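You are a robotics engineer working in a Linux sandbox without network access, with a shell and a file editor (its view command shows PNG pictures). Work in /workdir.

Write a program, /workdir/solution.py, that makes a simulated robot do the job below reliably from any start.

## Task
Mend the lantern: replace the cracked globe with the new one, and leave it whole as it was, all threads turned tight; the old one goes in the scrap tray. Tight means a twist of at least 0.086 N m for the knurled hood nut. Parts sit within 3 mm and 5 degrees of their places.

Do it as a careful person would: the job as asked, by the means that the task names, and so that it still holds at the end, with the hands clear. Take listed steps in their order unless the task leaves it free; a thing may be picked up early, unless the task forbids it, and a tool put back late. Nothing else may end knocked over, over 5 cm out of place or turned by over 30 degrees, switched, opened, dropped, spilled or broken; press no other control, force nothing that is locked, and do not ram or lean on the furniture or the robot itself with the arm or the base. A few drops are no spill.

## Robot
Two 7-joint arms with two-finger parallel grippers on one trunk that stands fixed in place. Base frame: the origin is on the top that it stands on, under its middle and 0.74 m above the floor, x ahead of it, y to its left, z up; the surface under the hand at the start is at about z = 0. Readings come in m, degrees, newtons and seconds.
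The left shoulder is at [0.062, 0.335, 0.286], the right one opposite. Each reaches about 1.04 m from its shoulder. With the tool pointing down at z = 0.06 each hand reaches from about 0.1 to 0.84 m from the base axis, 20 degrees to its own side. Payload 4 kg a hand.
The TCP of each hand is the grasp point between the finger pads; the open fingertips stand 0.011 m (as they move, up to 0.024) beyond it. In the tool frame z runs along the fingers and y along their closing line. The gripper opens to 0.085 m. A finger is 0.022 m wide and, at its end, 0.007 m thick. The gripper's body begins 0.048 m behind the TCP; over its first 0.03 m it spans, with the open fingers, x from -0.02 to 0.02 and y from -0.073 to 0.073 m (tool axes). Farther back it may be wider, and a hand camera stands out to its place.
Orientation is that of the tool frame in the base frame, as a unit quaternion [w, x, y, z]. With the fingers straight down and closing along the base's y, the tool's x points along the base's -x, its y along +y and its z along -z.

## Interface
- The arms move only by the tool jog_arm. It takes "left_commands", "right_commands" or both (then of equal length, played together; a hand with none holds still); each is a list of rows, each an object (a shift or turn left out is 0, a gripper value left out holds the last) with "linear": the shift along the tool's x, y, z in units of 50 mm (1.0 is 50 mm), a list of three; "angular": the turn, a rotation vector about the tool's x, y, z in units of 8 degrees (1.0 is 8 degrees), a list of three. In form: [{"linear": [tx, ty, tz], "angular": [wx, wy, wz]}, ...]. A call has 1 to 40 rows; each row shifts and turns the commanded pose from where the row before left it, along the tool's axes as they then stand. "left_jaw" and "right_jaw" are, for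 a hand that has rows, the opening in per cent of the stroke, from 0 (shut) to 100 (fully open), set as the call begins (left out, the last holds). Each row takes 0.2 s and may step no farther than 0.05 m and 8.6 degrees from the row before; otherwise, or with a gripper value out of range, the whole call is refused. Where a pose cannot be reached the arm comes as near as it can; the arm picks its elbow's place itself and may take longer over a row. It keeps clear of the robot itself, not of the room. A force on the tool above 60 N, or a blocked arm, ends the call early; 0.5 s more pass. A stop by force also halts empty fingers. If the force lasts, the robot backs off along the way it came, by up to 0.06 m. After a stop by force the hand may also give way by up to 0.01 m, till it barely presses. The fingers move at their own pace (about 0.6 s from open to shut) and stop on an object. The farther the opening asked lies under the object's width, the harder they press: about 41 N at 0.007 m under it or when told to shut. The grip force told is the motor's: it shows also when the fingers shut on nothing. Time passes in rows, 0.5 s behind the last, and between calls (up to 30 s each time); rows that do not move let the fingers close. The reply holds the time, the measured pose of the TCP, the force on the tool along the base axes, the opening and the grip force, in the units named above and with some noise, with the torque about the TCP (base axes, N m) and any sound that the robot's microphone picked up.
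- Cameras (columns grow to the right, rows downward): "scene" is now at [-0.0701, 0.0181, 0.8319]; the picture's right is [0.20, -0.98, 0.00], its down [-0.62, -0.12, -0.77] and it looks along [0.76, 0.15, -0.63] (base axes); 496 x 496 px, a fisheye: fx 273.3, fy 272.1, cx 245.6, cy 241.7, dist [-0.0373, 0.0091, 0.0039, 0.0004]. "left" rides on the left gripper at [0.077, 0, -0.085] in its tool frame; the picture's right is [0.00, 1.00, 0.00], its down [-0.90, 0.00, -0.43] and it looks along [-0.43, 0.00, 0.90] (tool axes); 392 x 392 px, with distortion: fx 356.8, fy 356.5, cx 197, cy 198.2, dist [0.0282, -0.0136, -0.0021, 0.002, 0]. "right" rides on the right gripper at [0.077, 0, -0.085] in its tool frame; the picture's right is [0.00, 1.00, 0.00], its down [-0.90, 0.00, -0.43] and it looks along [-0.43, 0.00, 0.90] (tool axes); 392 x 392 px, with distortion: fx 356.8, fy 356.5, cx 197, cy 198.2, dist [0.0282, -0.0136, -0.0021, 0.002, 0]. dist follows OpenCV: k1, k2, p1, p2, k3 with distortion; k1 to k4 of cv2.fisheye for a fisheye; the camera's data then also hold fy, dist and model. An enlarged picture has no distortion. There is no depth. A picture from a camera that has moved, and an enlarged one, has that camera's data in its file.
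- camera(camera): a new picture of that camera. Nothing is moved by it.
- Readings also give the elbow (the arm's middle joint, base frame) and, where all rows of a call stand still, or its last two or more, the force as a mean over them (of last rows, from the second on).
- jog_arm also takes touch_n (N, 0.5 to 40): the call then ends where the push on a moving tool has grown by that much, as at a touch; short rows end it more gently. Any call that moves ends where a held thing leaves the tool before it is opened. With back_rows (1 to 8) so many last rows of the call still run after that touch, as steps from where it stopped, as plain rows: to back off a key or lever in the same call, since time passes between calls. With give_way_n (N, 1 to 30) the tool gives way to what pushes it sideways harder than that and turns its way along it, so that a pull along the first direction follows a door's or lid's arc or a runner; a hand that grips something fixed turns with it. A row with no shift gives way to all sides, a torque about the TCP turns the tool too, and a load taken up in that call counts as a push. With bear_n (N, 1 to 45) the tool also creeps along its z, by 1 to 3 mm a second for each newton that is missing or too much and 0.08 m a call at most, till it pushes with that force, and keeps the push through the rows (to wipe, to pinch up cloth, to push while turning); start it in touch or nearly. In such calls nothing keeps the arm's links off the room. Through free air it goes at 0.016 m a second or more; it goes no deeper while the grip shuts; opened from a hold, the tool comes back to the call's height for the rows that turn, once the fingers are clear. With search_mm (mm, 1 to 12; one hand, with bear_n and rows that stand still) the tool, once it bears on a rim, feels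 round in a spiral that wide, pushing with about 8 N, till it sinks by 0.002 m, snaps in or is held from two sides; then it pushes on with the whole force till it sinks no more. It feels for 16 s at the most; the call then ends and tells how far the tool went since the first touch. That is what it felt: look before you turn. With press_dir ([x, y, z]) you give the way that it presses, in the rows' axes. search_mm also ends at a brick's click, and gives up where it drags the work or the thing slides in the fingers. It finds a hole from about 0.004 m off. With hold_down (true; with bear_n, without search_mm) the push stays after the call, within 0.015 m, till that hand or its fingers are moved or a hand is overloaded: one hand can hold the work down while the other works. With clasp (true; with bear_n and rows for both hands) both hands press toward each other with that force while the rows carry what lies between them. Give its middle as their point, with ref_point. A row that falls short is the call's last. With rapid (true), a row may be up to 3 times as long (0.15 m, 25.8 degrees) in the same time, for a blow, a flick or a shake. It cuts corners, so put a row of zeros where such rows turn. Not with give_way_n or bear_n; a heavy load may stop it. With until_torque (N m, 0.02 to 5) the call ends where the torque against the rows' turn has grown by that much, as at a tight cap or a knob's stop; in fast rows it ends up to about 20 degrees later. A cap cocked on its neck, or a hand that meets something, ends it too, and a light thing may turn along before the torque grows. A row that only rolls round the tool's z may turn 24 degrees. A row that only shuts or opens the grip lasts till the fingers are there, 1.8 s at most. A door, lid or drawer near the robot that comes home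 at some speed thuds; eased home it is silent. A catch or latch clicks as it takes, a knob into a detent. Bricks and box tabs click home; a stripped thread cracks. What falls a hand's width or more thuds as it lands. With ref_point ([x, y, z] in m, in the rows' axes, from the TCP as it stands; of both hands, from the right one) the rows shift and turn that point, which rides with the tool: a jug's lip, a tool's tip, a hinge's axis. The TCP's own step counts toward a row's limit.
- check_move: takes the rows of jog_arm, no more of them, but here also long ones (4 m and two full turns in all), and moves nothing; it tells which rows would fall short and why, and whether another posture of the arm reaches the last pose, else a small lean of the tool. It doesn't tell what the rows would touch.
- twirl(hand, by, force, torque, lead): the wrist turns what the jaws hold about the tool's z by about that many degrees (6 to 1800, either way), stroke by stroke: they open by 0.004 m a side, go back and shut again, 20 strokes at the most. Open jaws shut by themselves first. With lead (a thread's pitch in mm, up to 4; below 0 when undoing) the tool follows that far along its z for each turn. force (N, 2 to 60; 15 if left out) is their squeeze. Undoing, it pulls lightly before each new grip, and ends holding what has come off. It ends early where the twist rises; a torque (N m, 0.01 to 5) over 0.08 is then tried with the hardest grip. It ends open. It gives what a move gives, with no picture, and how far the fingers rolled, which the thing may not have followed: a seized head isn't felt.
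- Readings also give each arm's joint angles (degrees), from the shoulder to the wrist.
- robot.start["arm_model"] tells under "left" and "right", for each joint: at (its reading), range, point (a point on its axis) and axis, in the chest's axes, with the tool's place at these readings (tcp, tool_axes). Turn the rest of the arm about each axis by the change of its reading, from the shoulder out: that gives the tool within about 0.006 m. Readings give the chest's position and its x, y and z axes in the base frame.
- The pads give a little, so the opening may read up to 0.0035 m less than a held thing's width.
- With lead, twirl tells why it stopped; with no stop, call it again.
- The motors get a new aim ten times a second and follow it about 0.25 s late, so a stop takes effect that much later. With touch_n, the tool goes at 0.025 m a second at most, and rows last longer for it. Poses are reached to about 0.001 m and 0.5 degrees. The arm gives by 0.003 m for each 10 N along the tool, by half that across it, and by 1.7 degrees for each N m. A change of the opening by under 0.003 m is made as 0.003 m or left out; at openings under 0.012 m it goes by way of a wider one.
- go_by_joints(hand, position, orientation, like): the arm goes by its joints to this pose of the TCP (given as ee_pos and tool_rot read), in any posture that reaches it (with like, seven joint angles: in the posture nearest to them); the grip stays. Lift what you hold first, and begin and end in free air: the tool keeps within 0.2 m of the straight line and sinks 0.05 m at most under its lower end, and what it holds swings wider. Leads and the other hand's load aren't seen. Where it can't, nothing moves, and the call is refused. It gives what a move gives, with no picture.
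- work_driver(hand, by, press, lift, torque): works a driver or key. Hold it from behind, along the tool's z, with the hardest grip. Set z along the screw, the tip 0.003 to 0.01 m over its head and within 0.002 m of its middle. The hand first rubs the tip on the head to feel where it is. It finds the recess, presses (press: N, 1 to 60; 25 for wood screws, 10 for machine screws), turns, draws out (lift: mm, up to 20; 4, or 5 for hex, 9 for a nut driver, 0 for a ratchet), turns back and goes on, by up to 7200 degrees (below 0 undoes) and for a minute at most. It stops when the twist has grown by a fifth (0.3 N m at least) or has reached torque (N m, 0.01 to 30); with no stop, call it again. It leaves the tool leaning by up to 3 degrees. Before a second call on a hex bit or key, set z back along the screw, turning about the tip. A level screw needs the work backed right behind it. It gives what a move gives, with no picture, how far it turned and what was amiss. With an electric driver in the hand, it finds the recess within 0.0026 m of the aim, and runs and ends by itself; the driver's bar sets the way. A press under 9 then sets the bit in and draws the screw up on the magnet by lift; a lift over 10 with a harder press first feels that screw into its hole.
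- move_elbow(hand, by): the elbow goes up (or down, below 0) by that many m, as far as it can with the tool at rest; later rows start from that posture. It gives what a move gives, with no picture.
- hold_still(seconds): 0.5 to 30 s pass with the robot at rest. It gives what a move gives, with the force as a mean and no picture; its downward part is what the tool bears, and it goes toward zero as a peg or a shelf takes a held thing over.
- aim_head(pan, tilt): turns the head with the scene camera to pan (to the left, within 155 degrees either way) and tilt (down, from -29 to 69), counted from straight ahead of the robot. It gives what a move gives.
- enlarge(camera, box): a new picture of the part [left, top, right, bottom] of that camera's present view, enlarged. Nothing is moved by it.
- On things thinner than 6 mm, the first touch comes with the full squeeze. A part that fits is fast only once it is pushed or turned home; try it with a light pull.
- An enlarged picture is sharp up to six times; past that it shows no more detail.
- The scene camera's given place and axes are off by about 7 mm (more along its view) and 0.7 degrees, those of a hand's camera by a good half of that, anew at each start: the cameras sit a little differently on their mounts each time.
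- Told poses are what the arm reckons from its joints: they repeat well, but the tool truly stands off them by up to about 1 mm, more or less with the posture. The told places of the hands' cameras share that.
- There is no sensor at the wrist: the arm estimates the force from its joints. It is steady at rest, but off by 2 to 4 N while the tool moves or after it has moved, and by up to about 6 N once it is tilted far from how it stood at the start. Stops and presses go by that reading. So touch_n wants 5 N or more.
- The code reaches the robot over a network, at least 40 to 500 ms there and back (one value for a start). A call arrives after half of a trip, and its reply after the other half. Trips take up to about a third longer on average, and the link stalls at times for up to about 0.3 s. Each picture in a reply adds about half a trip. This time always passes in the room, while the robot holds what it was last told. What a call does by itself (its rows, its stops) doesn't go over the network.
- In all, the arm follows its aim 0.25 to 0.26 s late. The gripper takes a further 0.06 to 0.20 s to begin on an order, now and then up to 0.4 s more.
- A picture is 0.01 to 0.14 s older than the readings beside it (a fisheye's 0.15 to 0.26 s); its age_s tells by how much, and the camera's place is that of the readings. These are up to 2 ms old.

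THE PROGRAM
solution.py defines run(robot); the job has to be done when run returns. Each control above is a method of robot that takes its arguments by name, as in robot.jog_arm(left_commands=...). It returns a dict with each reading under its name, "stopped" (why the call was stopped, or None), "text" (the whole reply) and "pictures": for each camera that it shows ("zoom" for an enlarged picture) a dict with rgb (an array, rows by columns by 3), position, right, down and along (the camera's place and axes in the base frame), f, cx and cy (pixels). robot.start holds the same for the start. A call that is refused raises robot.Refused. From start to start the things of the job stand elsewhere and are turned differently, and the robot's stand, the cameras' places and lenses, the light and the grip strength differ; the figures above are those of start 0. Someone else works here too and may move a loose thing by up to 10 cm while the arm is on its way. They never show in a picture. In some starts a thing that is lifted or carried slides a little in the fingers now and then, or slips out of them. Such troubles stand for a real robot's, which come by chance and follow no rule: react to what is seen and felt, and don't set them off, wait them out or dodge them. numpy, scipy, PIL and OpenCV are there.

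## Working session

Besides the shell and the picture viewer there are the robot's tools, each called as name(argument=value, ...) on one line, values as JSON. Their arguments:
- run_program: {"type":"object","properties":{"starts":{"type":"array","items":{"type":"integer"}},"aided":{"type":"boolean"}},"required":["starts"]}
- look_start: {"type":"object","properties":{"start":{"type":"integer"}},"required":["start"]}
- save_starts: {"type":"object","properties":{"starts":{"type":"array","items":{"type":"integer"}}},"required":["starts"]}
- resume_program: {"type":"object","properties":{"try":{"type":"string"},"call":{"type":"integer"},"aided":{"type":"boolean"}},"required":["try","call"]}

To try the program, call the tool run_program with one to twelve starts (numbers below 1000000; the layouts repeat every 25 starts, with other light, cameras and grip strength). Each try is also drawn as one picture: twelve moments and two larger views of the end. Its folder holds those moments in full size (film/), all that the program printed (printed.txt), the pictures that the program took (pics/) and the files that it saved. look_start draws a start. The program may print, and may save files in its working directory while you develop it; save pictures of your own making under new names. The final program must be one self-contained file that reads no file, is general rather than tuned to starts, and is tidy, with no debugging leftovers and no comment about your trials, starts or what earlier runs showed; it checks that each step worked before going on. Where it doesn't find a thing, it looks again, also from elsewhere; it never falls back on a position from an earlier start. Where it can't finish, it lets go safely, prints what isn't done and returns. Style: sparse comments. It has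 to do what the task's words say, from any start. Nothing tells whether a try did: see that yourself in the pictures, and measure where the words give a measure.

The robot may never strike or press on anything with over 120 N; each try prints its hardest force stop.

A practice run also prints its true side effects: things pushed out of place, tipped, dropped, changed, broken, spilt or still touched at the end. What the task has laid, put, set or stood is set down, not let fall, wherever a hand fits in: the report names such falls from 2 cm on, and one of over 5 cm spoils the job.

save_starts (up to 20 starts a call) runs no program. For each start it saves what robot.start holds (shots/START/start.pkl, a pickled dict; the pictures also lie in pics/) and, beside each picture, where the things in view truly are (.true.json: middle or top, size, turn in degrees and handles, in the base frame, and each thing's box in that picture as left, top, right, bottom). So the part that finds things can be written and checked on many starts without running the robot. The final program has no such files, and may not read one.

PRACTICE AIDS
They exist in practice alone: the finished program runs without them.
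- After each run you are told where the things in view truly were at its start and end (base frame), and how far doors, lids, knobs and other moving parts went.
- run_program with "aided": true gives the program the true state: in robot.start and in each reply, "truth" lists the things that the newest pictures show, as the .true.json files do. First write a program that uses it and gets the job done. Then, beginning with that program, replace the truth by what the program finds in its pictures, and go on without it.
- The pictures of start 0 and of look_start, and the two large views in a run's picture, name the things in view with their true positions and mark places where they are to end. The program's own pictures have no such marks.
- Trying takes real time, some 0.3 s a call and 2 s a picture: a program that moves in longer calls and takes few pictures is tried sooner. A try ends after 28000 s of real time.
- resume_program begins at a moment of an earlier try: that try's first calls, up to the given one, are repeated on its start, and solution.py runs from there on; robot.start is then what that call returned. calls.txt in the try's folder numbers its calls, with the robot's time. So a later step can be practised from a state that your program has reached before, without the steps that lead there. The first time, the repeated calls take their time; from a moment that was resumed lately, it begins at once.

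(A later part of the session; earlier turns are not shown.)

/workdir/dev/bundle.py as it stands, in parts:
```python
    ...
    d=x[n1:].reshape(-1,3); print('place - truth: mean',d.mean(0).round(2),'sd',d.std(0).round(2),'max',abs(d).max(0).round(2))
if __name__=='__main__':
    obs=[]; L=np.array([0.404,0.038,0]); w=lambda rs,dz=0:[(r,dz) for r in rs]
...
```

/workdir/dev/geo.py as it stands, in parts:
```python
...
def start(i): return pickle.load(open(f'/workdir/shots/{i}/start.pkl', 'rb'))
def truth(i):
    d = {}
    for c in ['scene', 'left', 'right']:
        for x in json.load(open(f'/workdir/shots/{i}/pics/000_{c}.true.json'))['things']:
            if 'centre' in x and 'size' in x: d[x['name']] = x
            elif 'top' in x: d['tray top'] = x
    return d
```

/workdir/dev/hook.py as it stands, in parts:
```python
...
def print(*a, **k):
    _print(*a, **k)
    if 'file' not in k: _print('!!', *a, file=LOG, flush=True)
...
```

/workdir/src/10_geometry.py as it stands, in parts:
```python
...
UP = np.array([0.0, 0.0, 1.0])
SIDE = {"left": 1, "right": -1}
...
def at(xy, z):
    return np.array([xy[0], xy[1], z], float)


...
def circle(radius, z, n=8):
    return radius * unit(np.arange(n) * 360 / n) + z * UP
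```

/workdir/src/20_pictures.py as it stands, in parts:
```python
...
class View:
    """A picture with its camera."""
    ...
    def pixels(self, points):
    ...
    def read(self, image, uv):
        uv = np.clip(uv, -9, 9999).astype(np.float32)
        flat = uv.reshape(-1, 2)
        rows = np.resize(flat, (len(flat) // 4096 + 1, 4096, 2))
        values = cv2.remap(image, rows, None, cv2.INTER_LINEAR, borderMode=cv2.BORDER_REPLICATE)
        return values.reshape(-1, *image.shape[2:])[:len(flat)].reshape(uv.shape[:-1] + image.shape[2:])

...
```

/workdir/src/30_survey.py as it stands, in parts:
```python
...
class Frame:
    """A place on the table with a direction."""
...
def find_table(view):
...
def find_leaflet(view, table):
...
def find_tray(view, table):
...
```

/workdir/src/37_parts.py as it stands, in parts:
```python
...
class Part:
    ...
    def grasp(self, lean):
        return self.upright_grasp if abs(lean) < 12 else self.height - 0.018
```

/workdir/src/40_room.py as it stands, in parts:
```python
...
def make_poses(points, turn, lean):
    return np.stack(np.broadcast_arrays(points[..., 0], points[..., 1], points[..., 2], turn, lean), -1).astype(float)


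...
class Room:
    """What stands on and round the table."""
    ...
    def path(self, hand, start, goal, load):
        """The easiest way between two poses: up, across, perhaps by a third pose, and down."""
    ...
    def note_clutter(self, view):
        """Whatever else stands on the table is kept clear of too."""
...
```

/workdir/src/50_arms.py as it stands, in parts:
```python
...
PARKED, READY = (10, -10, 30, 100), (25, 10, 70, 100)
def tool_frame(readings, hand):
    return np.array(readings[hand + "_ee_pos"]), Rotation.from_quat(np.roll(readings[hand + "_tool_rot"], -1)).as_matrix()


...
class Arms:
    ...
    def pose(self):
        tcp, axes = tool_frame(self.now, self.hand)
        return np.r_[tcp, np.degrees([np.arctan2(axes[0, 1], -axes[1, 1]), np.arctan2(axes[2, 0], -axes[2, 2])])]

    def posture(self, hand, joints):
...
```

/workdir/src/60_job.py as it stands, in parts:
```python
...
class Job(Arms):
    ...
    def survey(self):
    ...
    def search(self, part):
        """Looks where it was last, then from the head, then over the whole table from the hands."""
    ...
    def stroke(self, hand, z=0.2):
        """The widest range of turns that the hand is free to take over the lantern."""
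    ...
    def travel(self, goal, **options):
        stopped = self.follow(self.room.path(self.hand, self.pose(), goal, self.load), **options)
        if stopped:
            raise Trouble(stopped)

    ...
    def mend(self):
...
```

```bash
cd /workdir && cat src/50_arms.py src/60_job.py; cat dev/hook.py dev/build.sh
```

```text
# ---------------------------------------------------------------- the arms and their cameras

PARKED, READY = (10, -10, 30, 100), (25, 10, 70, 100)


def tool_frame(readings, hand):
    return np.array(readings[hand + "_ee_pos"]), Rotation.from_quat(np.roll(readings[hand + "_tool_rot"], -1)).as_matrix()


def box_round(view, points):
    uv = view.pixels(points)
    side = min(np.ptp(uv, axis=0).max(), view.size[0])
    corner = np.clip((uv.min(0) + uv.max(0) - side) / 2, 0, view.size[0] - side)
    return [int(x) for x in (*corner, *(corner + side))]


class Arms:
    """One arm works at a time; the other stands upright, out of its way and out of the pictures."""

    def __init__(self, robot):
        self.robot, self.now = robot, robot.start
        self.hand = None
        self.first_views = {hand: View(robot.start["pictures"][hand]) for hand in SIDE}
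        self.mounts = {}

    def do(self, control, **arguments):
        try:
            reply = getattr(self.robot, control)(**arguments)
        except self.robot.Refused as refusal:
            raise Trouble(f"{control} was refused: {refusal}")
        if "left_ee_pos" in reply:
            self.now = reply
        return reply

    def reading(self, name):
        return self.now[f"{self.hand}_{name}"]

    def pose(self):
        tcp, axes = tool_frame(self.now, self.hand)
        return np.r_[tcp, np.degrees([np.arctan2(axes[0, 1], -axes[1, 1]), np.arctan2(axes[2, 0], -axes[2, 2])])]

    def posture(self, hand, joints):
        inward, shoulder, elbow, wrist = joints
        slopes = np.radians(np.cumsum(joints[1:]))
        way, links = -SIDE[hand] * inward, np.array([UPPER_ARM, FOREARM, HAND])
        tcp = SHOULDER[hand] + links @ np.sin(slopes) * unit(way) + links @ np.cos(slopes) * UP
        turn = Rotation.from_matrix(tool_axes(np.r_[tcp, way, 180 - sum(joints[1:])])).as_quat()
        reply = self.do("go_by_joints", hand=hand, position=tcp.tolist(), orientation=np.roll(turn, 1).tolist(),
                        like=[inward, shoulder, 0, elbow, 0, wrist, 0])
        if reply["stopped"]:
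            raise Trouble(reply["stopped"])

    def jog(self, rows, opening=None, **options):
        if opening is not None:
            options[self.hand + "_jaw"] = min(100.0, opening / 0.085 * 100)
        for i in range(0, len(rows), 40):
            stopped = self.do("jog_arm", **{self.hand + "_commands": rows[i:i + 40]}, **options)["stopped"]
            if stopped:
                return stopped

    def follow(self, poses, **options):
        """Moves through the poses; tells why it stopped, if it did."""
        tcp, axes = tool_frame(self.now, self.hand)
        rows = []
        for pose, turned in zip(poses, tool_axes(poses)):
            rows.append({"linear": ((pose[:3] - tcp) @ axes / 0.05).tolist(),
                         "angular": (Rotation.from_matrix(axes.T @ turned).as_rotvec(degrees=True) / 8).tolist()})
            tcp, axes = pose[:3], turned
        stopped = self.jog(rows, **options)
        if not stopped and "touch_n" not in options and np.linalg.norm(self.pose()[:3] - tcp) > 0.015:
            return "the arm fell short"
        return stopped

    def steps(self, start, goal, step):
        goal = np.r_[goal[:3], start[3] + wrap(goal[3] - start[3]), goal[4]]
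        count = max(np.linalg.norm((goal - start)[:3]) / step, np.abs(goal - start)[3:].sum() / 7.5)
        return np.linspace(start, goal, int(count) + 2)[1:]

    def move(self, goal, step=0.02, **options):
        stopped = self.follow(self.steps(self.pose(), goal, step), **options)
        if stopped:
            raise Trouble(stopped)

    def settle(self, goal, within=0.0004):
        for _ in range(3):
            if np.linalg.norm((self.pose() - goal)[:3]) > within or abs(wrap(self.pose()[3] - goal[3])) > 2:
                self.move(goal)

    def roll_to(self, turn):
        way = bearing(self.hand, self.pose())
        by = wrap(self.pose()[3] - way) - wrap(turn - way)
        count = int(abs(by) / 20) + 1
        stopped = self.jog([{"angular": [0.0, 0.0, by / count / 8]}] * count)
        if stopped:
            raise Trouble(stopped)

    def feel(self, goal, step, beyond=0.0):
        """Straight on to the goal, ready to stop at a touch; tells how far before the goal something is in the way."""
        way = (goal - self.pose())[:3]
        way /= np.linalg.norm(way)
        slow, end, touched = shifted(goal, -0.005 * way), shifted(goal, beyond * way), np.inf
        for _ in range(6):
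            pose = self.pose()
            if (slow - pose)[:3] @ way > 0 and beyond:
                poses = np.r_[self.steps(pose, slow, step), self.steps(slow, end, 0.00125)]
            else:
                poses = self.steps(pose, end, 0.00125 if beyond else step)
            stopped = self.follow(poses, touch_n=6)
            short = (goal - self.pose())[:3] @ way
            if not stopped or short < 0.0015 or abs(short - touched) < 0.0012:
                break
            touched = short
            self.move(shifted(self.pose(), -0.003 * way))
        return short

    def grip(self, opening):
        self.jog([{}] * 3, opening)

    def holds(self, part):
        return self.reading("grip_force") > 5 and -0.004 < self.reading("finger_gap") - part.width < 0.005

    def look(self, points=None):
        """A picture from the working hand, enlarged round the points."""
        if points is None:
            pic = self.do("camera", camera=self.hand)["pictures"][self.hand]
        else:
            (tcp, axes), (first_tcp, first_axes) = (tool_frame(r, self.hand) for r in (self.now, self.robot.start))
            box = box_round(self.first_views[self.hand], (points - tcp) @ axes @ first_axes.T + first_tcp)
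            pic = self.do("enlarge", camera=self.hand, box=box)["pictures"]["zoom"]
        return View(pic, self.mounts.get(self.hand, np.zeros(6)))


# ---------------------------------------------------------------- the job

HOVER = 0.07
SURE = 0.5
LEANS = (0, 20, 35, 50, 65, -15, -30)


def outline(rings, place, spread):
    return np.concatenate([place + (r.radius + spread + 0.007) * unit(np.arange(0, 360, 30)) + r.height * UP for r in rings])


class Job(Arms):
    def __init__(self, robot):
        super().__init__(robot)
        self.burner = Part("lantern", BASE, 0.057, 0.085, 0, 0, 0, 0)
        self.nut = Part("nut", NUT, 0.0135, 0.0135, 0.168, 0.028, 0.025, 0.015)
        self.hood = Part("hood", HOOD, 0.0435, 0.027, 0.142, 0.04, 0.033, 0.02)
        self.guard = Part("guard", GUARD, 0.031, 0.068, 0.076, 0.068, 0.0605, 0.052, LEANS)
        self.old = Part("cracked globe", SOOTY, 0.0255, 0.065, 0.076, 0.06, 0.0505, 0.045, LEANS)
        self.new = Part("new globe", GLASS, 0.0255, 0.065, 0.076, 0.06, 0.0505, 0.045, LEANS)
        self.parts = [self.nut, self.hood, self.guard, self.old, self.new]
        self.room = self.overview = self.fitter = self.load = None
        self.grip_lean = self.grip_turn = 0
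        self.head_error = np.zeros(3)
        self.tight = False

    # ---- finding things

    def look_down(self):
        self.overview = View(self.do("camera", camera="scene")["pictures"]["scene"])
        self.overview.eye = self.overview.eye + self.head_error
        return self.overview

    def zoom_down(self, points):
        view = View(self.do("enlarge", camera="scene", box=box_round(self.overview, points))["pictures"]["zoom"])
        view.eye = view.eye + self.head_error
        return view

    def survey(self):
        for hand in SIDE:
            self.posture(hand, PARKED)
        for pan, tilt in ((0, 62), (0, 52), (25, 62), (-25, 62)):
            self.do("aim_head", pan=pan, tilt=tilt)
            view = self.look_down()
            _, table = find_table(view)
            scores, (leaflet, lantern, tray) = zip(*(find(view, table) for find in (find_leaflet, find_lantern, find_tray)))
            if min(scores) > 0.42:
                break
        else:
            raise Trouble("the lantern, its leaflet and the tray were not all seen")
        self.burner.site, self.burner.place = "table", lantern.middle
        self.new.site, self.new.place = "lost", lantern.middle
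        self.room = Room(table, leaflet, tray, self.burner, self.parts)
        self.search_from_head(self.new)
        self.room.note_clutter(view)

    def find_tray_again(self):
        score, tray = find_tray(self.look_down(), self.room.table)
        if score > 0.5:
            self.room.tray = tray

    def candidates(self, part, view, places, count):
        """The likeliest of those places on the table where the part could stand."""
        skip = (part, "tray", "lantern") if part is self.burner else (part, "tray")
        places = places[view.inside(view.pixels(places + part.rings[0].height * UP), 4)]
        places = places[self.room.table.within(places, TABLE_SIZE) > 0.015]
        places = places[self.room.distance(places + 0.005 * UP, skip) > part.radius - 0.025]
        if not len(places):
            return []
        scores, best = ring_scores(view, part.rings, places, 0.0016), []
        for _ in range(count):
            best.append((scores.max(), places[scores.argmax()]))
            scores[np.linalg.norm(places - best[-1][1], axis=1) < 0.02] = -1
        return best

    def search_from_head(self, part):
        likely = []
        for u, v in itertools.product((-0.42, 0, 0.42), (-0.2, 0.2)):
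            view = self.zoom_down(self.room.table.world(grid(0.24, 0.24) + [u, v, 0.03]))
            likely += self.candidates(part, view, self.room.table.world(grid(0.225, 0.003) + [u, v, 0]), 2)
        for _, place in sorted(likely, key=lambda pair: -pair[0])[:4]:
            if self.confirm(part, self.zoom_down(outline(part.rings, place, 0.015)), place):
                return True
        return False

    def confirm(self, part, view, place):
        found, _, share = find_rings(view, part.rings, place + grid(0.009, 0.0015))
        if share > SURE:
            part.site, part.place = "table", found
        return share > SURE

    def search_from_hand(self, part, spot):
        lenses = []
        for hand in [self.hand] if self.load else SIDE:
            for lean in [self.grip_lean] if self.load else (0, 25, 50):
                poses = drawn_back(make_poses(at(spot, 0.03), bearing(hand, spot) + np.arange(-90, 91, 45), lean), 0.24)
                strain = self.room.strain(hand, poses, self.load) + lean / 100 + (hand != self.hand)
                lenses.append((strain.min(), hand, poses[strain.argmin()]))
        strain, hand, pose = min(lenses, key=lambda lens: lens[0])
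        if strain >= BLOCKED:
            return False
        self.use(hand)
        self.travel(pose)
        likely = self.candidates(part, self.look(), at(spot, 0) + grid(0.22, 0.0025), 2)
        return any(self.confirm(part, self.look(outline(part.rings, place, 0.012)), place) for _, place in likely)

    def search(self, part):
        """Looks where it was last, then from the head, then over the whole table from the hands."""
        last = at(part.place, 0)
        if self.search_from_hand(part, last):
            return
        if not self.load:
            self.use(None)
            if self.search_from_head(part):
                return
        spots = table_places(self.room.table, 0.2, 0.12)
        for spot in sorted(spots, key=lambda spot: np.linalg.norm(spot - last)):
            if self.search_from_hand(part, spot):
                return
        raise Trouble(f"the {part.name} is nowhere to be seen")

    def see(self, rings, place, spread, free="xy"):
        """Where the hand's camera sees a thing near that place, or None."""
        view = self.look(outline(rings, place, spread))
        found, _, share = find_rings(view, rings, place + grid(spread, 0.0015), free=free)
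        return found if share > SURE else None

    def locate(self, part, spread):
        place = self.room.place_of(part)
        found = self.see(part.rings, place, spread)
        if found is None:
            part.site, part.place = "lost", place
            raise Trouble(f"the {part.name} is not where it was")
        part.place = found
        if np.linalg.norm(found - place) > 0.03:
            raise Trouble(f"the {part.name} stands elsewhere")

    def see_held(self):
        """Where the held part's underside is, and by how much it leans toward the camera."""
        part, pose = self.load, self.pose()
        place, axes = pose[:3] - part.grasp(self.grip_lean) * UP, tool_axes(pose)
        shifts = np.array(list(itertools.product(np.arange(-9, 10, 1.5), (-3, -1.5, 0, 1.5, 3), np.arange(-8, 15, 2)))) / 1000
        view = self.look(outline(part.rings, place, 0.006))
        found, _, share = find_rings(view, part.rings, place + shifts @ axes.T, free="xyz")
        leaning, axis, share_leaning = fit_rings(view, part.rings, found, "pose")
        slope = np.degrees(np.arcsin(axis @ unit(pose[3])))
        if abs(slope) > 3 and share_leaning > max(SURE, share + 0.05):
            return leaning, slope
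        return (found if share > 0.35 else place), 0.0

    def calibrate_camera(self):
        """Learns how the camera sits on the hand from three sides of the lantern."""
        rings = BASE + (raised(BRIM, self.hood.seat) if self.hood.site == "lantern" else ROD)
        rings = rings + (raised(NUT[:2], self.nut.seat) if self.nut.site == "lantern" else [])
        low, high = self.stroke(self.hand, 0.245)
        for _ in range(2):
            views, rough = [], self.burner.place
            for turn in (high, (low + high) / 2, low):
                self.travel(make_poses(at(self.burner.place, 0.245), turn, 0))
                if not views:
                    self.locate(self.burner, 0.04)
                    self.move(make_poses(at(self.burner.place, 0.245), turn, 0))
                views.append(self.look(outline(rings, self.burner.place, 0.004)))
            place, error, spread = calibrate(views, rings, self.burner.place)
            if spread < 0.0006:
                if not self.mounts and np.linalg.norm(place - rough) < 0.03:
                    self.correct_head(place - rough)
                self.burner.place, self.mounts[self.hand] = place, error
                return
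        raise Trouble("the views of the lantern do not agree")

    def correct_head(self, error):
        self.head_error = error
        for frame in (self.room.table, self.room.leaflet, self.room.tray):
            frame.middle = frame.middle + error
        self.new.place = self.new.place + error

    # ---- planning

    def stroke(self, hand, z=0.2):
        """The widest range of turns that the hand is free to take over the lantern."""
        turns = bearing(hand, self.burner.place) + np.arange(-MAX_ROLL, MAX_ROLL + 1, 5)
        strain = self.room.strain(hand, make_poses(at(self.burner.place, z), turns, 0), skip=(self.burner, "lantern"))
        free = strain < min(strain.min() + 0.5, BLOCKED)
        runs = [[turn for turn, _ in run] for ok, run in itertools.groupby(zip(turns, free), lambda pair: pair[1]) if ok]
< truncated lines 318-378 >
...       cost = resting[first] + resting[second] + against
                total = taking[first] + cost.min() + giving[second].min() + 0.8 + 0.4 * (first[0] != second[0])
                routes.append((total, *first, "table", spots[cost.argmin()]))
        cost, *route = min(routes, key=lambda route: route[0], default=[BLOCKED])
        if cost >= BLOCKED / 3:
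            raise Trouble(f"no hand can bring the {part.name} to the {goal}")
        return route

    def choose_fitter(self):
        """The hand that works on the lantern."""
        costs = {}
        for self.fitter in SIDE:
            low, high = self.stroke(self.fitter)
            on_lantern = sum(self.grips(part, "lantern", self.goals(part, "lantern")[0], self.fitter, 0)[0][0]
                             for part in (self.nut, self.guard, self.old))
            errands = [self.grips(self.old, "tray", self.goals(self.old, "tray")[0], self.fitter, 0)[0].min(),
                       self.grips(self.new, "table", self.new.place[None], self.fitter, 0)[0][0]]
            costs[self.fitter] = on_lantern + np.minimum(errands, 1).sum() + (250 - high + low) / 100
        self.fitter = min(costs, key=costs.get)
        if costs[self.fitter] >= BLOCKED / 3:
            raise Trouble("the lantern is out of reach")

    # ---- moving things

    def travel(self, goal, **options):
        stopped = self.follow(self.room.path(self.hand, self.pose(), goal, self.load), **options)
        if stopped:
            raise Trouble(stopped)

    def use(self, hand):
        if hand == self.hand:
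            return
        if self.hand:
            way = -SIDE[self.hand] * READY[0]
            self.travel(make_poses(at(SHOULDER[self.hand] + 0.385 * unit(way), 0.42), way, 0))
            self.posture(self.hand, PARKED)
        self.hand = hand
        if hand:
            self.posture(hand, READY)

    def come_to(self, part, pose):
        """Brings the open fingers round the part and makes sure that it is still there."""
        site, lean = part.site, pose[4]
        self.travel(self.above(part, site, pose)[0], opening=part.opening)
        if site == "lantern":
            self.locate(self.burner, 0.015)
            place = self.see(part.rings, self.room.place_of(part), 0.004, "xyz" if part is self.nut else "xy")
            place = self.room.place_of(part) if place is None else place
        else:
            self.locate(part, 0.035)
            place = part.place
        pose = np.r_[place + part.grasp(lean) * UP, pose[3:]]
        self.settle(self.above(part, site, pose)[0], 0.001)
        if self.feel(pose, 0.005) > 0.003:
            raise Trouble(f"the fingers met something over the {part.name}")
        found = self.see(part.rings, place, 0.005)
        if found is None and site != "lantern":
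            raise Trouble(f"the {part.name} is not between the fingers")
        pose = shifted(pose, 0 if found is None else found - place)
        self.settle(pose, 0.0006)
        return pose

    def pick(self, part, hand, lean):
        self.use(hand)
        site = part.site
        if site == "lantern" and hand not in self.mounts:
            self.calibrate_camera()
        pose = self.grips(part, site, self.room.place_of(part)[None], hand, lean, self.pose()[3] if part.turned == 0 else None)[1][0]
        if part is self.nut and site == "lantern":
            self.unscrew()
        else:
            self.come_to(part, pose)
            self.grip(part.shut)
            if not self.holds(part):
                self.grip(part.opening)
                raise Trouble(f"the fingers missed the {part.name}")
        pose = self.pose()
        self.load, self.grip_lean, self.grip_turn, part.site = part, lean, pose[3], "hand"
        self.move(self.above(part, site, np.r_[pose[:4], lean])[1], 0.012)
        self.check_load()

    def check_load(self):
        if not self.holds(self.load):
            raise Trouble(f"the {self.load.name} has slipped out")

    def line_up(self, place):
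        """The pose that would bring the held part upright to that place."""
        for _ in range(3):
            self.check_load()
            found, slope = self.see_held()
            pose = self.pose()
            if not slope:
                break
            self.move(pose + [0, 0, 0, 0, slope])
        return shifted(pose, place - found)

    def put(self, part, site, place):
        liked = self.grip_turn - part.turned
        pose = self.grips(part, site, place[None], self.hand, self.grip_lean, liked)[1][0]
        if part is self.nut and site == "lantern":
            pose[3] = self.stroke(self.hand)[1]
        self.travel(self.above(part, site, pose)[1])
        if site == "lantern":
            place = self.seat(part)
        else:
            pose = self.line_up(place)
            self.move(np.r_[pose[:2], self.pose()[2], pose[3:]])
            if self.feel(pose, 0.004, 0.005) > 0.005:
                self.room.clutter.append((*place[:2], 0.03, 0.03))
                raise Trouble(f"something is in the way of the {part.name}")
        self.check_load()
        pose = self.pose()
        part.site, part.place, part.turned = site, place, wrap(part.turned + pose[3] - self.grip_turn)
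        self.load = None
        if part is self.nut and site == "lantern":
            return
        self.grip(min(part.opening, part.width + 0.02))
        self.move(self.above(part, site, pose)[0], 0.015)
        if site != "lantern":
            self.locate(part, 0.008)
        elif not self.sits_right(part):
            part.site = "astray"
            raise Trouble(f"the {part.name} does not sit right")

    def seat(self, part):
        """Lowers the held part over the rod to its seat."""
        high = self.pose()[2]
        for nudge in [0 * UP, 0 * UP, *circle(0.0012, 0, 4), *circle(0.0024, 0, 6)]:
            self.locate(self.burner, 0.015)
            place = at(self.burner.place, part.seat)
            if part is self.nut:
                tip = self.see(ROD, self.burner.place, 0.004)
                place = at(place if tip is None else tip, NUT_STARTS)
            pose = self.line_up(place + nudge)
            self.settle(np.r_[pose[:2], min(high, pose[2] - place[2] + ROD_TOP + 0.006), pose[3:]])
            if self.feel(pose, 0.003, 0.004) < (0.0017 if part is self.nut else 0.0025):
                return place
            self.move(np.r_[self.pose()[:2], high, pose[3:]], 0.012)
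        raise Trouble(f"the {part.name} does not go onto its seat")

    def sits_right(self, part):
        self.locate(self.burner, 0.015)
        place = self.room.place_of(part)
        found = self.see(part.rings, place, 0.005, "xyz")
        return found is not None and np.linalg.norm((found - place) * [1, 1, 0.7]) < 0.003

    def back_off(self):
        """Clears the hand from whatever it was at, and takes stock of its load."""
        if not self.hand:
            return
        pose = self.pose()
        if self.load and not self.holds(self.load):
            self.load.site, self.load.place = "lost", at(pose, 0)
            self.load = None
        over_lantern = np.linalg.norm((pose[:3] - self.burner.place)[:2]) < 0.07 and abs(pose[4]) < 12
        rise = 0.26 - pose[2] if over_lantern else min(0.14 - pose[2], HOVER)
        if rise > 0.005:
            self.move(shifted(pose, rise * UP) if self.load else drawn_back(pose, rise), 0.012)

    def bring(self, part, goal):
        for _ in range(12):
            if part.site == goal:
                return
            try:
                for thing in (self.burner, part):
                    if thing.site == "lost":
                        self.search(thing)
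                if part.site == "astray":
                    part.site = "lantern"
                    self.pick(part, self.fitter, 0)
                if part.site == goal:
                    return
                if goal == "tray":
                    self.find_tray_again()
                hand, lean, site, place = self.route(part, goal)
                if self.load is not part:
                    self.pick(part, hand, lean)
                self.put(part, site, place)
            except Trouble as trouble:
                print("trying again:", trouble)
                self.back_off()
        if part.site != goal:
            raise Trouble(f"the {part.name} could not be brought to the {goal}")

    # ---- the nut

    def regrip_nut(self, turn):
        """Turns the open fingers back and centres them on the nut; gives the height of its underside."""
        pose = self.pose()
        self.roll_to(turn)
        found = self.see(NUT, pose[:3] - self.nut.grasp(0) * UP, 0.004, "xyz")
        if found is None:
            raise Trouble("the nut is not between the fingers")
        self.settle(make_poses(at(found, np.clip(found[2], self.nut.seat, NUT_STARTS) + self.nut.grasp(0)), turn, 0))
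        return found[2]

    def unscrew(self):
        low, high = self.stroke(self.hand)
        self.come_to(self.nut, make_poses(self.room.place_of(self.nut) + self.nut.grasp(0) * UP, low, 0))
        for _ in range(int(4000 / (high - low)) + 1):
            self.do("twirl", hand=self.hand, by=low - high + 10, force=20, lead=-PITCH)
            if self.holds(self.nut):
                return
            self.regrip_nut(low)
        raise Trouble("the nut does not come off")

    def run_down(self):
        """Twirls the nut down till its twist rises."""
        low, high = self.stroke(self.hand)
        for _ in range(int(4000 / (high - low - 45)) + 1):
            if self.do("twirl", hand=self.hand, by=high - low - 45, force=20, lead=PITCH)["stopped"]:
                return
            self.regrip_nut(high)
        raise Trouble("the nut does not go down")

    def tighten(self):
        """The last of the turn, bearing down so that the lantern does not turn along."""
        self.grip(self.nut.shut)
        rows = [{}] * 3 + [{"angular": [0.0, 0.0, 0.25]}] * 22
        self.tight = bool(self.jog(rows, bear_n=10, until_torque=0.2))
        self.grip(self.nut.opening)
        self.move(self.above(self.nut, "lantern", self.pose())[0], 0.012)

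    def mend(self):
        self.survey()
        self.choose_fitter()
        for part in (self.nut, self.hood, self.guard):
            self.bring(part, "table")
        self.bring(self.old, "tray")
        for part in (self.new, self.guard, self.hood, self.nut):
            self.bring(part, "lantern")
        self.run_down()
        self.tighten()
        self.use(None)


def run(robot):
    job = Job(robot)
    try:
        job.mend()
    except Trouble as trouble:
        print("not done:", trouble)


# ================= development logging (not part of the solution)
import pickle, traceback, time as _time
LOG = open('log.txt', 'w'); SHOTS = []; TRUTH = {}
KEY = {'lantern burner': 'B', 'new globe': 'N', 'globe guard': 'G', 'lantern hood': 'H', 'knurled hood nut': 'K', 'cracked globe': 'O', 'scrap tray': 'T', 'lantern leaflet': 'F'}
def _f(x, n=4):
    if isinstance(x, Part): return x.name
    if isinstance(x, np.ndarray) and x.size < 8: return str(np.round(x, n).tolist())
    if isinstance(x, (float, np.floating)): return str(round(float(x), n))
    if isinstance(x, (list, tuple)):
        if len(x) and isinstance(x[0], Ring): return next((k for k in ('BASE', 'HOOD', 'NUT', 'GUARD', 'GLASS', 'SOOTY', 'ROD') if globals()[k] is x), 'rings')
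        return '(' + ', '.join(_f(y, n) for y in x[:8]) + ')'
    if isinstance(x, (str, int, bool, type(None), np.bool_, np.integer)): return str(x)
    return type(x).__name__
def log(*a): print(*a, file=LOG, flush=True)
def _watch(cls, name, before=False):
    fn = getattr(cls, name)
    def wrapped(self, *a, **k):
        if before: log('>>', name, _f(a))
        out = fn(self, *a, **k)
        if not before: log('  =', name, _f(a), '->', _f(out))
        return out
    setattr(cls, name, wrapped)
for n in ('bring', 'pick', 'put', 'search', 'back_off', 'unscrew', 'run_down', 'tighten', 'use'):
    if hasattr(Job, n): _watch(Job, n, True)
for n in ('see', 'see_held', 'route', 'feel', 'stroke', 'confirm', 'sits_right', 'search_from_head', 'regrip_nut'):
    if hasattr(Job, n): _watch(Job, n)
_find = find_rings
def find_rings(view, rings, places, *a, **k):
    out = _find(view, rings, places, *a, **k)
    log('   fit', _f(rings), _f(out[0]), 'share %.2f' % out[2])
    if SHOTS and SHOTS[-1]['pic'] is view.pic: SHOTS[-1].setdefault('fits', []).append((_f(rings), out[0], out[2], places.mean(0)))
    return out
_cal = calibrate
def calibrate(*a):
    out = _cal(*a); log('   CAL', _f(out)); return out
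_do = Arms.do
def do(self, control, **k):
    reply = _do(self, control, **k); h = self.hand or 'left'; r = self.now
    if control not in ('camera', 'enlarge'):
        rows = k.get(h + '_commands')
        extra = {a: b for a, b in k.items() if not a.endswith('_commands') and a not in ('position', 'orientation', 'like')}
        tail = [l[:150] for l in reply['text'].split('\n') if any(w in l for w in ('sound', 'heard', 'reach', 'short', 'stroke', 'stopped', 'rolled'))]
        pose = self.pose() if self.hand else np.zeros(5)
        elbow = np.linalg.norm(arm_shape(h, pose)[0][-2] - r[h + '_elbow']) if self.hand else 0
        log('%.1f' % r['time'], control[:5], len(rows or []), _f(list(extra.items()), 2) if extra else '', _f(pose[:3]), _f(pose[3:], 1), 'F', r[h + '_ft_force'], 'Tz', r[h + '_ft_torque'][2],
            'g', r[h + '_finger_gap'], r[h + '_grip_force'], 'j', [round(j) for j in r[h + '_joint angles']], 'el %.2f' % elbow, tail or '')
    else:
        pic = next(iter(reply['pictures'].values()))
        SHOTS.append(dict(pic=pic, cam=k['camera'], time=r['time'], truth=reply.get('truth'), mount=self.mounts.get(self.hand), pose=self.pose() if self.hand else None,
                          load=self.load and self.load.name, sites={p.name: p.site for p in self.parts}))
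        log('  pic', len(SHOTS) - 1, k['camera'])
    ch = []
    for t in reply.get('truth') or []:
        if 'centre' in t and 'size' in t and t['name'] in KEY:
            v = (tuple(t['centre']), t.get('yaw'), t.get('tilt'))
            if TRUTH.get(t['name']) != v and control in ('camera', 'enlarge'): TRUTH[t['name']] = v; ch.append(f"{KEY[t['name']]}{list(v[0])} y{v[1]} t{v[2]}")
    if ch: log('   TRUE', '; '.join(ch))
    return reply
Arms.do = do
_print = print
def print(*a, **k):
    _print(*a, **k)
    if 'file' not in k: _print('!!', *a, file=LOG, flush=True)
_run = run
def run(robot):
    try: _run(robot)
    except Exception:
        log(traceback.format_exc()); print(traceback.format_exc()[-500:])
    finally:
        pickle.dump(SHOTS, open('shots.pkl', 'wb'))
#!/bin/bash
cd /workdir; cat src/*.py > solution.py; [ "$1" = clean ] || cat dev/hook.py "$@" >> solution.py; python3 -c "import ast;ast.parse(open('solution.py').read())" && wc -l solution.py
```

```bash
cd /workdir && sed -n 150,250p src/60_job.py; cat dev/lib.py dev/geo.py; cat shots/0/pics/000_scene.true.json | head -80
```

```text
    def calibrate_camera(self):
        """Learns how the camera sits on the hand from three sides of the lantern."""
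        rings = BASE + (raised(BRIM, self.hood.seat) if self.hood.site == "lantern" else ROD)
        rings = rings + (raised(NUT[:2], self.nut.seat) if self.nut.site == "lantern" else [])
        low, high = self.stroke(self.hand, 0.245)
        for _ in range(2):
            views, rough = [], self.burner.place
            for turn in (high, (low + high) / 2, low):
                self.travel(make_poses(at(self.burner.place, 0.245), turn, 0))
                if not views:
                    self.locate(self.burner, 0.04)
                    self.move(make_poses(at(self.burner.place, 0.245), turn, 0))
                views.append(self.look(outline(rings, self.burner.place, 0.004)))
            place, error, spread = calibrate(views, rings, self.burner.place)
            if spread < 0.0006:
                if not self.mounts and np.linalg.norm(place - rough) < 0.03:
                    self.correct_head(place - rough)
                self.burner.place, self.mounts[self.hand] = place, error
                return
        raise Trouble("the views of the lantern do not agree")

    def correct_head(self, error):
        self.head_error = error
        for frame in (self.room.table, self.room.leaflet, self.room.tray):
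            frame.middle = frame.middle + error
        self.new.place = self.new.place + error

    # ---- planning

    def stroke(self, hand, z=0.2):
        """The widest range of turns that the hand is free to take over the lantern."""
        turns = bearing(hand, self.burner.place) + np.arange(-MAX_ROLL, MAX_ROLL + 1, 5)
        strain = self.room.strain(hand, make_poses(at(self.burner.place, z), turns, 0), skip=(self.burner, "lantern"))
        free = strain < min(strain.min() + 0.5, BLOCKED)
        runs = [[turn for turn, _ in run] for ok, run in itertools.groupby(zip(turns, free), lambda pair: pair[1]) if ok]
        widest = max(runs, key=len, default=turns[:1])
        return widest[0], widest[-1]

    def above(self, part, site, poses):
        """From where a grip is begun, and where the part is carried off from."""
        if site == "lantern":
            high = shifted(poses, 0)
            high[..., 2] = max(0.235, ROD_TOP + 0.012 + part.grasp(0))
            return high, high
        return drawn_back(poses, HOVER), shifted(poses, (0.05 if poses[..., 4].flat[0] else HOVER) * UP)

    def grips(self, part, site, places, hand, lean, liked=None):
        """For each place, the cost of the best way to hold the part there, and that pose."""
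        way = bearing(hand, places)[:, None]
        if lean:
            turns = way + (np.array([0]) if lean > 0 else np.arange(-60, 61, 20))
        else:
            turns = way + wrap((way if liked is None else liked) + np.arange(0, 360, 20) - way)
        poses = make_poses(places[:, None] + part.grasp(lean) * UP, turns, lean)
        skip = {"lantern": (self.burner, "lantern"), "tray": ("tray",)}.get(site, ()) + (part,)
        cost = sum(self.room.strain(hand, p, skip=skip) for p in (poses, *self.above(part, site, poses))) / 3
        cost = cost + abs(lean) / 80 + 0.1 * (np.abs(turns - way) / 90) ** 3
        if liked is not None:
            cost = cost + 0.25 * ramp(np.abs(wrap(turns - liked)), 0, 20)
        if site == "lantern" and (lean or hand != self.fitter):
            cost = cost + BLOCKED
        return cost.min(1), poses[np.arange(len(places)), cost.argmin(1)]

    def goals(self, part, site):
        """The places that would do at a site, and what speaks against each."""
        if site == "lantern":
            return at(self.burner.place, part.seat)[None], np.zeros(1)
        if site == "tray":
            offsets = grid(0.028, 0.007) * [1, 0.5, 0]
            return self.room.tray.world(offsets + 0.004 * UP), 12 * np.linalg.norm(offsets, axis=1)
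        places = table_places(self.room.table, 0.03, 0.1)
        clear = self.room.distance(places + 0.01 * UP, (part,)) - part.radius
        cost = ramp(clear, 0.1, 0.04) ** 2 + 1.5 * np.linalg.norm(places - self.burner.place, axis=1)
        keep = (clear > 0.04) & (places[:, 0] > 0.05)
        return places[keep], cost[keep]

    def route(self, part, goal):
        """The hand, the lean and the next stop; a stop on the table is made where one grip does not do."""
        ways = list(itertools.product(SIDE, part.leans))
        if self.load is part:
            taking = {way: BLOCKED * (way != (self.hand, self.grip_lean)) for way in ways}
        else:
            place = self.room.place_of(part)[None]
            taking = {way: self.grips(part, part.site, place, *way)[0][0] + 0.4 * (way[0] != self.hand) for way in ways}
        firsts = [way for way in ways if taking[way] < BLOCKED / 3]
        places, against = self.goals(part, goal)
        giving = {way: self.grips(part, goal, places, *way)[0] + against
                  for way in ([(self.fitter, 0)] if goal != "tray" else ways)}
        routes = [(taking[way] + giving[way].min(), *way, goal, places[giving[way].argmin()])
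                  for way in firsts if way in giving]
        if min((route[0] for route in routes), default=BLOCKED) > 1.6:
            spots, against = self.goals(part, "table")
            seconds = [way for way in giving if giving[way].min() < BLOCKED / 3]
            resting = {way: self.grips(part, "table", spots, *way)[0] for way in {*firsts, *seconds}}
            for first, second in itertools.product(firsts, seconds):
                cost = resting[first] + resting[second] + against
                total = taking[first] + cost.min() + giving[second].min() + 0.8 + 0.4 * (first[0] != second[0])
                routes.append((total, *first, "table", spots[cost.argmin()]))
        cost, *route = min(routes, key=lambda route: route[0], default=[BLOCKED])
        if cost >= BLOCKED / 3:
import sys, pickle, glob, time, re
sys.path.insert(0,'/workdir/dev'); import geo
exec(''.join(open(f).read() for f in sorted(glob.glob('/workdir/src/[1234]*.py'))))
from PIL import Image
np.set_printoptions(suppress=True, linewidth=170)
def draw(view, rings, place, axis=UP, im=None):
    im=view.pic['rgb'].copy() if im is None else im
    tilt=Rotation.from_rotvec(np.cross(UP,axis))
    for r in rings:
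        for u in view.pixels(place+tilt.apply(r.radius*r.spokes(view,place)+r.height*UP)):
            cv2.circle(im,tuple((u*8).round().astype(int)),7,(0,255,255) ,-1,cv2.LINE_AA,3)
    return im
def sheet(ims, cols, size=300, out='/workdir/pics/m.png'):
    ims=[cv2.resize(i,(size,size),interpolation=cv2.INTER_AREA) for i in ims]
    while len(ims)%cols: ims.append(ims[0]*0)
    Image.fromarray(np.vstack([np.hstack(ims[i:i+cols]) for i in range(0,len(ims),cols)])).save(out)
def ringbias(view, rings, place):
    o=[]
    for r in rings:
        e=trace(view,[r],place,Rotation.identity(),0.0015); g=-edge_gaps(view,e,place,Rotation.identity())
        k=e[3]>0.5; o.append('%+.2f(%.1f)'%(np.median(g[k])*1000 if k.any() else 9, k.mean()))
    return ' '.join(o)
import numpy as np, cv2, pickle, json
def project(pic, P):
    P = np.asarray(P, float); d = P - pic['position']
    x, y, z = d @ pic['right'], d @ pic['down'], d @ pic['along']
    k = pic.get('dist'); fy = pic.get('fy', pic['f'])
    if pic.get('model') == 'fisheye':
        r = np.hypot(x, y) + 1e-12; t = np.arctan2(r, z)
        s = t * (1 + k[0]*t**2 + k[1]*t**4 + k[2]*t**6 + k[3]*t**8) / r
        u, v = x * s, y * s
    else:
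        u, v = x / z, y / z
        if k is not None:
            r2 = u*u + v*v; g = 1 + k[0]*r2 + k[1]*r2**2 + k[4]*r2**3
            u, v = u*g + 2*k[2]*u*v + k[3]*(r2 + 2*u*u), v*g + k[2]*(r2 + 2*v*v) + 2*k[3]*u*v
    return np.stack([pic['cx'] + pic['f']*u, pic['cy'] + fy*v], -1)
def ortho(pic, z=0, x=(-0.3, 1.3), y=(-0.9, 0.9), res=0.003):
    X, Y = np.meshgrid(np.arange(x[1], x[0], -res), np.arange(y[1], y[0], -res), indexing='ij')
    uv = project(pic, np.stack([X, Y, X*0+z], -1)).astype(np.float32)
    return cv2.remap(pic['rgb'], uv[..., 0], uv[..., 1], cv2.INTER_LINEAR)
def start(i): return pickle.load(open(f'/workdir/shots/{i}/start.pkl', 'rb'))
def truth(i):
    d = {}
    for c in ['scene', 'left', 'right']:
        for x in json.load(open(f'/workdir/shots/{i}/pics/000_{c}.true.json'))['things']:
            if 'centre' in x and 'size' in x: d[x['name']] = x
            elif 'top' in x: d['tray top'] = x
    return d
{"time_s": 0.0, "things": [{"name": "lantern burner", "centre": [0.404, 0.038, 0.089], "size": [0.112, 0.112, 0.177], "yaw": -91.0, "tilt": 0, "foot_top_z": [0.0, 0.177], "box": [253, 324, 286, 356]}, {"name": "new globe", "centre": [0.413, 0.283, 0.033], "size": [0.051, 0.051, 0.065], "yaw": 56.0, "tilt": 0, "foot_top_z": [0.0, 0.065], "box": [192, 311, 209, 333]}, {"name": "globe guard", "centre": [0.404, 0.038, 0.11], "size": [0.061, 0.061, 0.068], "yaw": -91.0, "tilt": 0, "foot_top_z": [0.076, 0.145], "box": [261, 326, 280, 338]}, {"name": "lantern hood", "centre": [0.404, 0.038, 0.155], "size": [0.087, 0.087, 0.027], "yaw": -91.0, "tilt": 0, "foot_top_z": [0.142, 0.169], "box": [258, 307, 287, 331]}, {"name": "knurled hood nut", "centre": [0.404, 0.038, 0.175], "size": [0.027, 0.027, 0.013], "yaw": -91.0, "tilt": 0, "foot_top_z": [0.168,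 0.181], "box": [269, 307, 278, 317]}, {"name": "cracked globe", "centre": [0.404, 0.038, 0.109], "size": [0.051, 0.051, 0.065], "yaw": -91.0, "tilt": 0, "foot_top_z": [0.076, 0.141], "box": [263, 328, 279, 336]}, {"name": "scrap tray", "top": [0.36, -0.27, 0.004], "size": [0.136, 0.106], "yaw": -90.0}, {"name": "scrap tray", "centre": [0.36, -0.27, 0.013], "size": [0.15, 0.12, 0.025], "yaw": -90.0, "tilt": 0, "foot_top_z": [0.0, 0.025], "box": [331, 337, 385, 384]}]}
```

```bash
cd /workdir && ls runs; cat dev/t_table.py; python3 - <<'E'
import glob,pickle
for f in sorted(glob.glob('runs/*/survey.pkl')):
    d=pickle.load(open(f,'rb'))
    print(f, type(d), list(d.keys()) if isinstance(d,dict) else len(d))
E
```

```text
003_start0
004_start0
005_start0
006_start0
007_start0
008_start0
009_start0
010_start0
011_start0
012_start1
012_start11
012_start12
012_start18
012_start2
012_start20
012_start21
012_start22
012_start23
012_start5
012_start6
012_start7
013_start0
014_start0
015_start0
015_start21
015_start22
016_start101
016_start102
016_start103
016_start107
016_start108
016_start110
016_start112
016_start113
016_start116
016_start118
016_start121
016_start122
017_start0
018_start0
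import sys, pickle, glob, time, re
sys.path.insert(0,'/workdir/dev'); import geo
exec(''.join(open(f).read() for f in sorted(glob.glob('/workdir/src/[123]*.py'))))
for f in sorted(sum([glob.glob(g) for g in sys.argv[1:]],[])):
    d=pickle.load(open(f,'rb')); v=View([p for p in d['pics'] if p.get('model')=='fisheye'][0]); t0=time.time()
    s=int(re.search(r'start(\d+)',f).group(1)); tr=dict(geo.truth(s%25)); tr.update(d['truth'])
    sc,T=find_table(v)
    o=f'{s:4d} T {sc:.2f} {T.middle[:2].round(2)} {T.angle}'
    for n,fn,per in (('lantern leaflet',find_leaflet,360),('lantern hood',find_lantern,0),('scrap tray',find_tray,180)):
        sc,F=fn(v,T); o+=f' | {n[-5:]} {sc:.2f}'
        if n in tr:
            o+=f" {((F.middle-tr[n]['centre'])[:2]*1000).round().astype(int)}"
            if per: o+=f" {(F.angle-tr[n]['yaw']+per/2)%per-per/2:.0f}"
    print(o, round(time.time()-t0,1))
runs/012_start1/survey.pkl <class 'dict'> ['pics', 'truth', 'last']
runs/012_start11/survey.pkl <class 'dict'> ['pics', 'truth', 'last']
runs/012_start12/survey.pkl <class 'dict'> ['pics', 'truth', 'last']
runs/012_start18/survey.pkl <class 'dict'> ['pics', 'truth', 'last']
runs/012_start2/survey.pkl <class 'dict'> ['pics', 'truth', 'last']
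runs/012_start20/survey.pkl <class 'dict'> ['pics', 'truth', 'last']
runs/012_start21/survey.pkl <class 'dict'> ['pics', 'truth', 'last']
runs/012_start22/survey.pkl <class 'dict'> ['pics', 'truth', 'last']
runs/012_start23/survey.pkl <class 'dict'> ['pics', 'truth', 'last']
runs/012_start5/survey.pkl <class 'dict'> ['pics', 'truth', 'last']
runs/012_start6/survey.pkl <class 'dict'> ['pics', 'truth', 'last']
runs/012_start7/survey.pkl <class 'dict'> ['pics', 'truth', 'last']
runs/015_start0/survey.pkl <class 'dict'> ['pics', 'truth']
runs/015_start21/survey.pkl <class 'dict'> ['pics', 'truth']
runs/015_start22/survey.pkl <class 'dict'> ['pics', 'truth']
runs/016_start101/survey.pkl <class 'dict'> ['pics', 'truth']
runs/016_start102/survey.pkl <class 'dict'> ['pics', 'truth']
runs/016_start103/survey.pkl <class 'dict'> ['pics', 'truth']
runs/016_start107/survey.pkl <class 'dict'> ['pics', 'truth']
runs/016_start108/survey.pkl <class 'dict'> ['pics', 'truth']
runs/016_start110/survey.pkl <class 'dict'> ['pics', 'truth']
runs/016_start112/survey.pkl <class 'dict'> ['pics', 'truth']
runs/016_start113/survey.pkl <class 'dict'> ['pics', 'truth']
runs/016_start116/survey.pkl <class 'dict'> ['pics', 'truth']
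runs/016_start118/survey.pkl <class 'dict'> ['pics', 'truth']
runs/016_start121/survey.pkl <class 'dict'> ['pics', 'truth']
runs/016_start122/survey.pkl <class 'dict'> ['pics', 'truth']
```

```bash
cd /workdir && cat > dev/fake.py <<'E'
"""Kinematic stand-in for the robot, with the vision replaced by the truth: tests the planning only."""
import sys, pickle, glob, time, re, traceback
sys.path.insert(0,'/workdir/dev'); import geo
exec(''.join(open(f).read() for f in sorted(glob.glob('/workdir/src/*.py'))))
np.set_printoptions(suppress=True, linewidth=170, precision=3)
SURV={}
for f in sorted(glob.glob('/workdir/runs/*/survey.pkl')): SURV[int(re.search(r'start(\d+)',f).group(1))%25]=f
class Fake:
    class Refused(Exception): pass
    def __init__(s,i):
        s.start=geo.start(i); s.r=dict(s.start); s.r['stopped']=None; s.t=0; s.rows=0
    def set(s,h,p,R):
        s.r=dict(s.r); s.r[h+'_ee_pos']=list(p); s.r[h+'_tool_rot']=list(np.roll(Rotation.from_matrix(R).as_quat(),1))
    def go_by_joints(s,hand,position,orientation,like):
        s.set(hand,position,Rotation.from_quat(np.roll(orientation,-1)).as_matrix()); s.t+=6; return s.r
    def jog_arm(s,**k):
        h='left' if 'left_commands' in k else 'right'; p,R=tool_frame(s.r,h)
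        rows=k[h+'_commands']; assert 1<=len(rows)<=40
        for row in rows:
            l=np.array(row.get('linear',[0,0,0]))*0.05; a=np.array(row.get('angular',[0,0,0]))*8
            assert np.linalg.norm(l)<=0.05, l
            assert np.linalg.norm(a)<=8.6 or (np.linalg.norm(a[:2])+np.linalg.norm(l)==0 and abs(a[2])<=24), a
            p=p+R@l; R=R@Rotation.from_rotvec(a,degrees=True).as_matrix()
            s.t+=max(0.2,np.linalg.norm(l)/0.025*('touch_n' in k))
        s.t+=0.8; s.set(h,p,R); return s.r
    def __getattr__(s,n): return lambda **k: s.r
class J(Job):
    def survey(self):
        i=self.i; tr=dict(geo.truth(i))
        for hand in SIDE: self.posture(hand, PARKED)
        view=None
        if i in SURV:
            d=pickle.load(open(SURV[i],'rb')); view=View([p for p in d['pics'] if p.get('model')=='fisheye'][0]); tr.update(d['truth']); table=find_table(view)[1]
        F=tr['lantern leaflet'] if 'lantern leaflet' in tr else None
        leaflet=Frame(F['centre'],F['yaw']) if F else Frame((0.7,0.5),-90)
        if view is None: table=Frame((0.35,0),90)
        T=tr.get('scrap tray',dict(centre=(0.3,-0.3),yaw=0))
        self.burner.site,self.burner.place='table',at(tr['lantern hood']['centre'],0)
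        self.new.site,self.new.place='table',at(tr['new globe']['centre'],0)
        self.room=Room(table,leaflet,Frame(T['centre'],T['yaw']),self.burner,self.parts)
        if view is not None: self.room.note_clutter(view)
        self.notes.append(f'clutter {len(self.room.clutter)} L{self.burner.place[:2]} N{self.new.place[:2]} T{self.room.tray.middle[:2]}\n   ')
    def find_tray_again(self): pass
    def see(self,rings,place,spread,free='xy'): return place
    def see_held(self): return self.pose()[:3]-self.load.grasp(self.grip_lean)*UP,0.0
    def holds(self,part): return True
    def calibrate_camera(self):
        low,high=self.stroke(self.hand,0.245)
        for turn in (high,(low+high)/2,low): self.travel(make_poses(at(self.burner.place,0.245),turn,0))
        self.mounts[self.hand]=np.zeros(6)
    def run_down(self): self.notes.append('stroke %d'%np.diff(self.stroke(self.hand))[0])
    def tighten(self): pass
    def route(self,part,goal):
        r=Job.route(self,part,goal); self.notes.append(f'{part.name[:3]}:{r[0][0]}{r[1]}>{r[2][:3]}{r[3][:2].round(2).tolist() if r[2]=="table" else ""}'); return r
if __name__=='__main__':
    for i in map(int,sys.argv[1:]):
        rob=Fake(i); j=J(rob); j.i=i; j.notes=[]; t0=time.process_time()
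        try: j.mend()
        except Exception as e: j.notes.append('FAIL '+(repr(e) if isinstance(e,Trouble) else traceback.format_exc()))
        print(i,'' if i in SURV else '(guess)','t %.0f cpu %.0f'%(rob.t,time.process_time()-t0),' '.join(j.notes),flush=True)
E
timeout 550 python3 dev/fake.py 0 1 2 3 5 6 7 8
```

```text
0  t 238 cpu 29 clutter 186 L[0.404 0.038] N[0.413 0.283] T[ 0.36 -0.27]
    nut:l0>tab[0.28, -0.08] hoo:l0>tab[0.22, 0.07] gua:l0>tab[0.52, 0.16] cra:l0>tra new:l0>lan gua:l0>lan hoo:l0>lan nut:l0>lan stroke 250
1  t 267 cpu 6 clutter 7 L[0.239 0.01 ] N[0.19  0.368] T[ 0.26 -0.37]
    nut:l0>tab[0.18, -0.15] hoo:l0>tab[0.33, 0.18] gua:l0>tab[0.51, 0.18] cra:l0>tra new:l-30>tab[0.39, 0.33] new:l0>lan gua:l0>lan hoo:l0>lan nut:l0>lan stroke 250
2  t 236 cpu 14 clutter 75 L[0.417 0.054] N[ 0.254 -0.088] T[ 0.3 -0.3]
    nut:l0>tab[0.43, -0.12] hoo:l0>tab[0.22, 0.09] gua:l0>tab[0.55, -0.12] cra:l0>tra new:l0>lan gua:l0>lan hoo:l0>lan nut:l0>lan stroke 250
3  t 244 cpu 9 clutter 32 L[0.469 0.013] N[0.616 0.099] T[ 0.3 -0.3]
    nut:l0>tab[0.42, 0.18] hoo:l0>tab[0.57, 0.27] gua:l0>tab[0.3, 0.12] cra:l0>tra new:l0>lan gua:l0>lan hoo:l0>lan nut:l0>lan stroke 250
5  t 238 cpu 4 clutter 0 L[0.674 0.128] N[ 0.657 -0.021] T[ 0.18 -0.01]
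    nut:l0>tab[0.65, 0.3] hoo:l0>tab[0.47, 0.11] gua:l0>tab[0.5, 0.29] cra:l0>tra new:l0>lan gua:l0>lan hoo:l0>lan nut:l0>lan stroke 250
6  t 241 cpu 19 clutter 116 L[0.302 0.157] N[0.242 0.313] T[ 0.3 -0.3]
    nut:r0>tab[0.25, -0.01] hoo:r0>tab[0.12, 0.16] gua:r0>tab[0.46, 0.24] cra:r0>tra new:r0>lan gua:r0>lan hoo:r0>lan nut:r0>lan stroke 250
7  t 265 cpu 5 clutter 1 L[ 0.558 -0.001] N[ 0.904 -0.097] T[ 0.18 -0.01]
    nut:l0>tab[0.68, 0.11] hoo:l0>tab[0.47, 0.17] gua:l0>tab[0.38, 0.02] cra:l0>tra new:l50>tab[0.62, 0.23] new:l0>lan gua:l0>lan hoo:l0>lan nut:l0>lan stroke 250
8  t 12 cpu 1 clutter 31 L[0.683 0.056] N[0.876 0.07 ] T[ 0.3 -0.3]
    FAIL Trouble('the lantern is out of reach')
```

```bash
cd /workdir && python3 - <<'E'
import re
s=open('dev/fake.py').read()
s=s.replace("""        self.room=Room(table,leaflet,Frame(T['centre'],T['yaw']),self.burner,self.parts)
""","""        tray=Frame(T['centre'],T['yaw'])
        if view is not None: tray=find_tray(view,table)[1]; leaflet=find_leaflet(view,table)[1]
        self.room=Room(table,leaflet,tray,self.burner,self.parts); self.view=view
""")
open('dev/fake.py','w').write(s)
E
cat > dev/t_clutter.py <<'E'
import sys; sys.argv=sys.argv[:1]+sys.argv[1:]
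args=sys.argv[1:]; sys.argv=sys.argv[:1]
exec(open('/workdir/dev/fake.py').read())
from PIL import Image
ims=[]
for i in map(int,args):
    j=J(Fake(i)); j.i=i; j.notes=[]; j.survey(); im=cv2.resize(j.view.pic['rgb'],None,fx=2,fy=2)
    for x,y,r,t in j.room.clutter:
        u=j.view.pixels(np.array([x,y,0.0]))*2; cv2.circle(im,tuple(u.astype(int)),2,(255,0,255),-1)
    cv2.putText(im,str(i),(10,40),0,1.2,(255,255,0),2)
    ims.append(cv2.resize(im,(660,660),interpolation=cv2.INTER_AREA))
Image.fromarray(np.vstack([np.hstack(ims[i:i+3]) for i in range(0,len(ims),3)])).save('pics/m.png')
E
python3 dev/t_clutter.py 0 2 3 6 8 1
```

```text
(no output)
```

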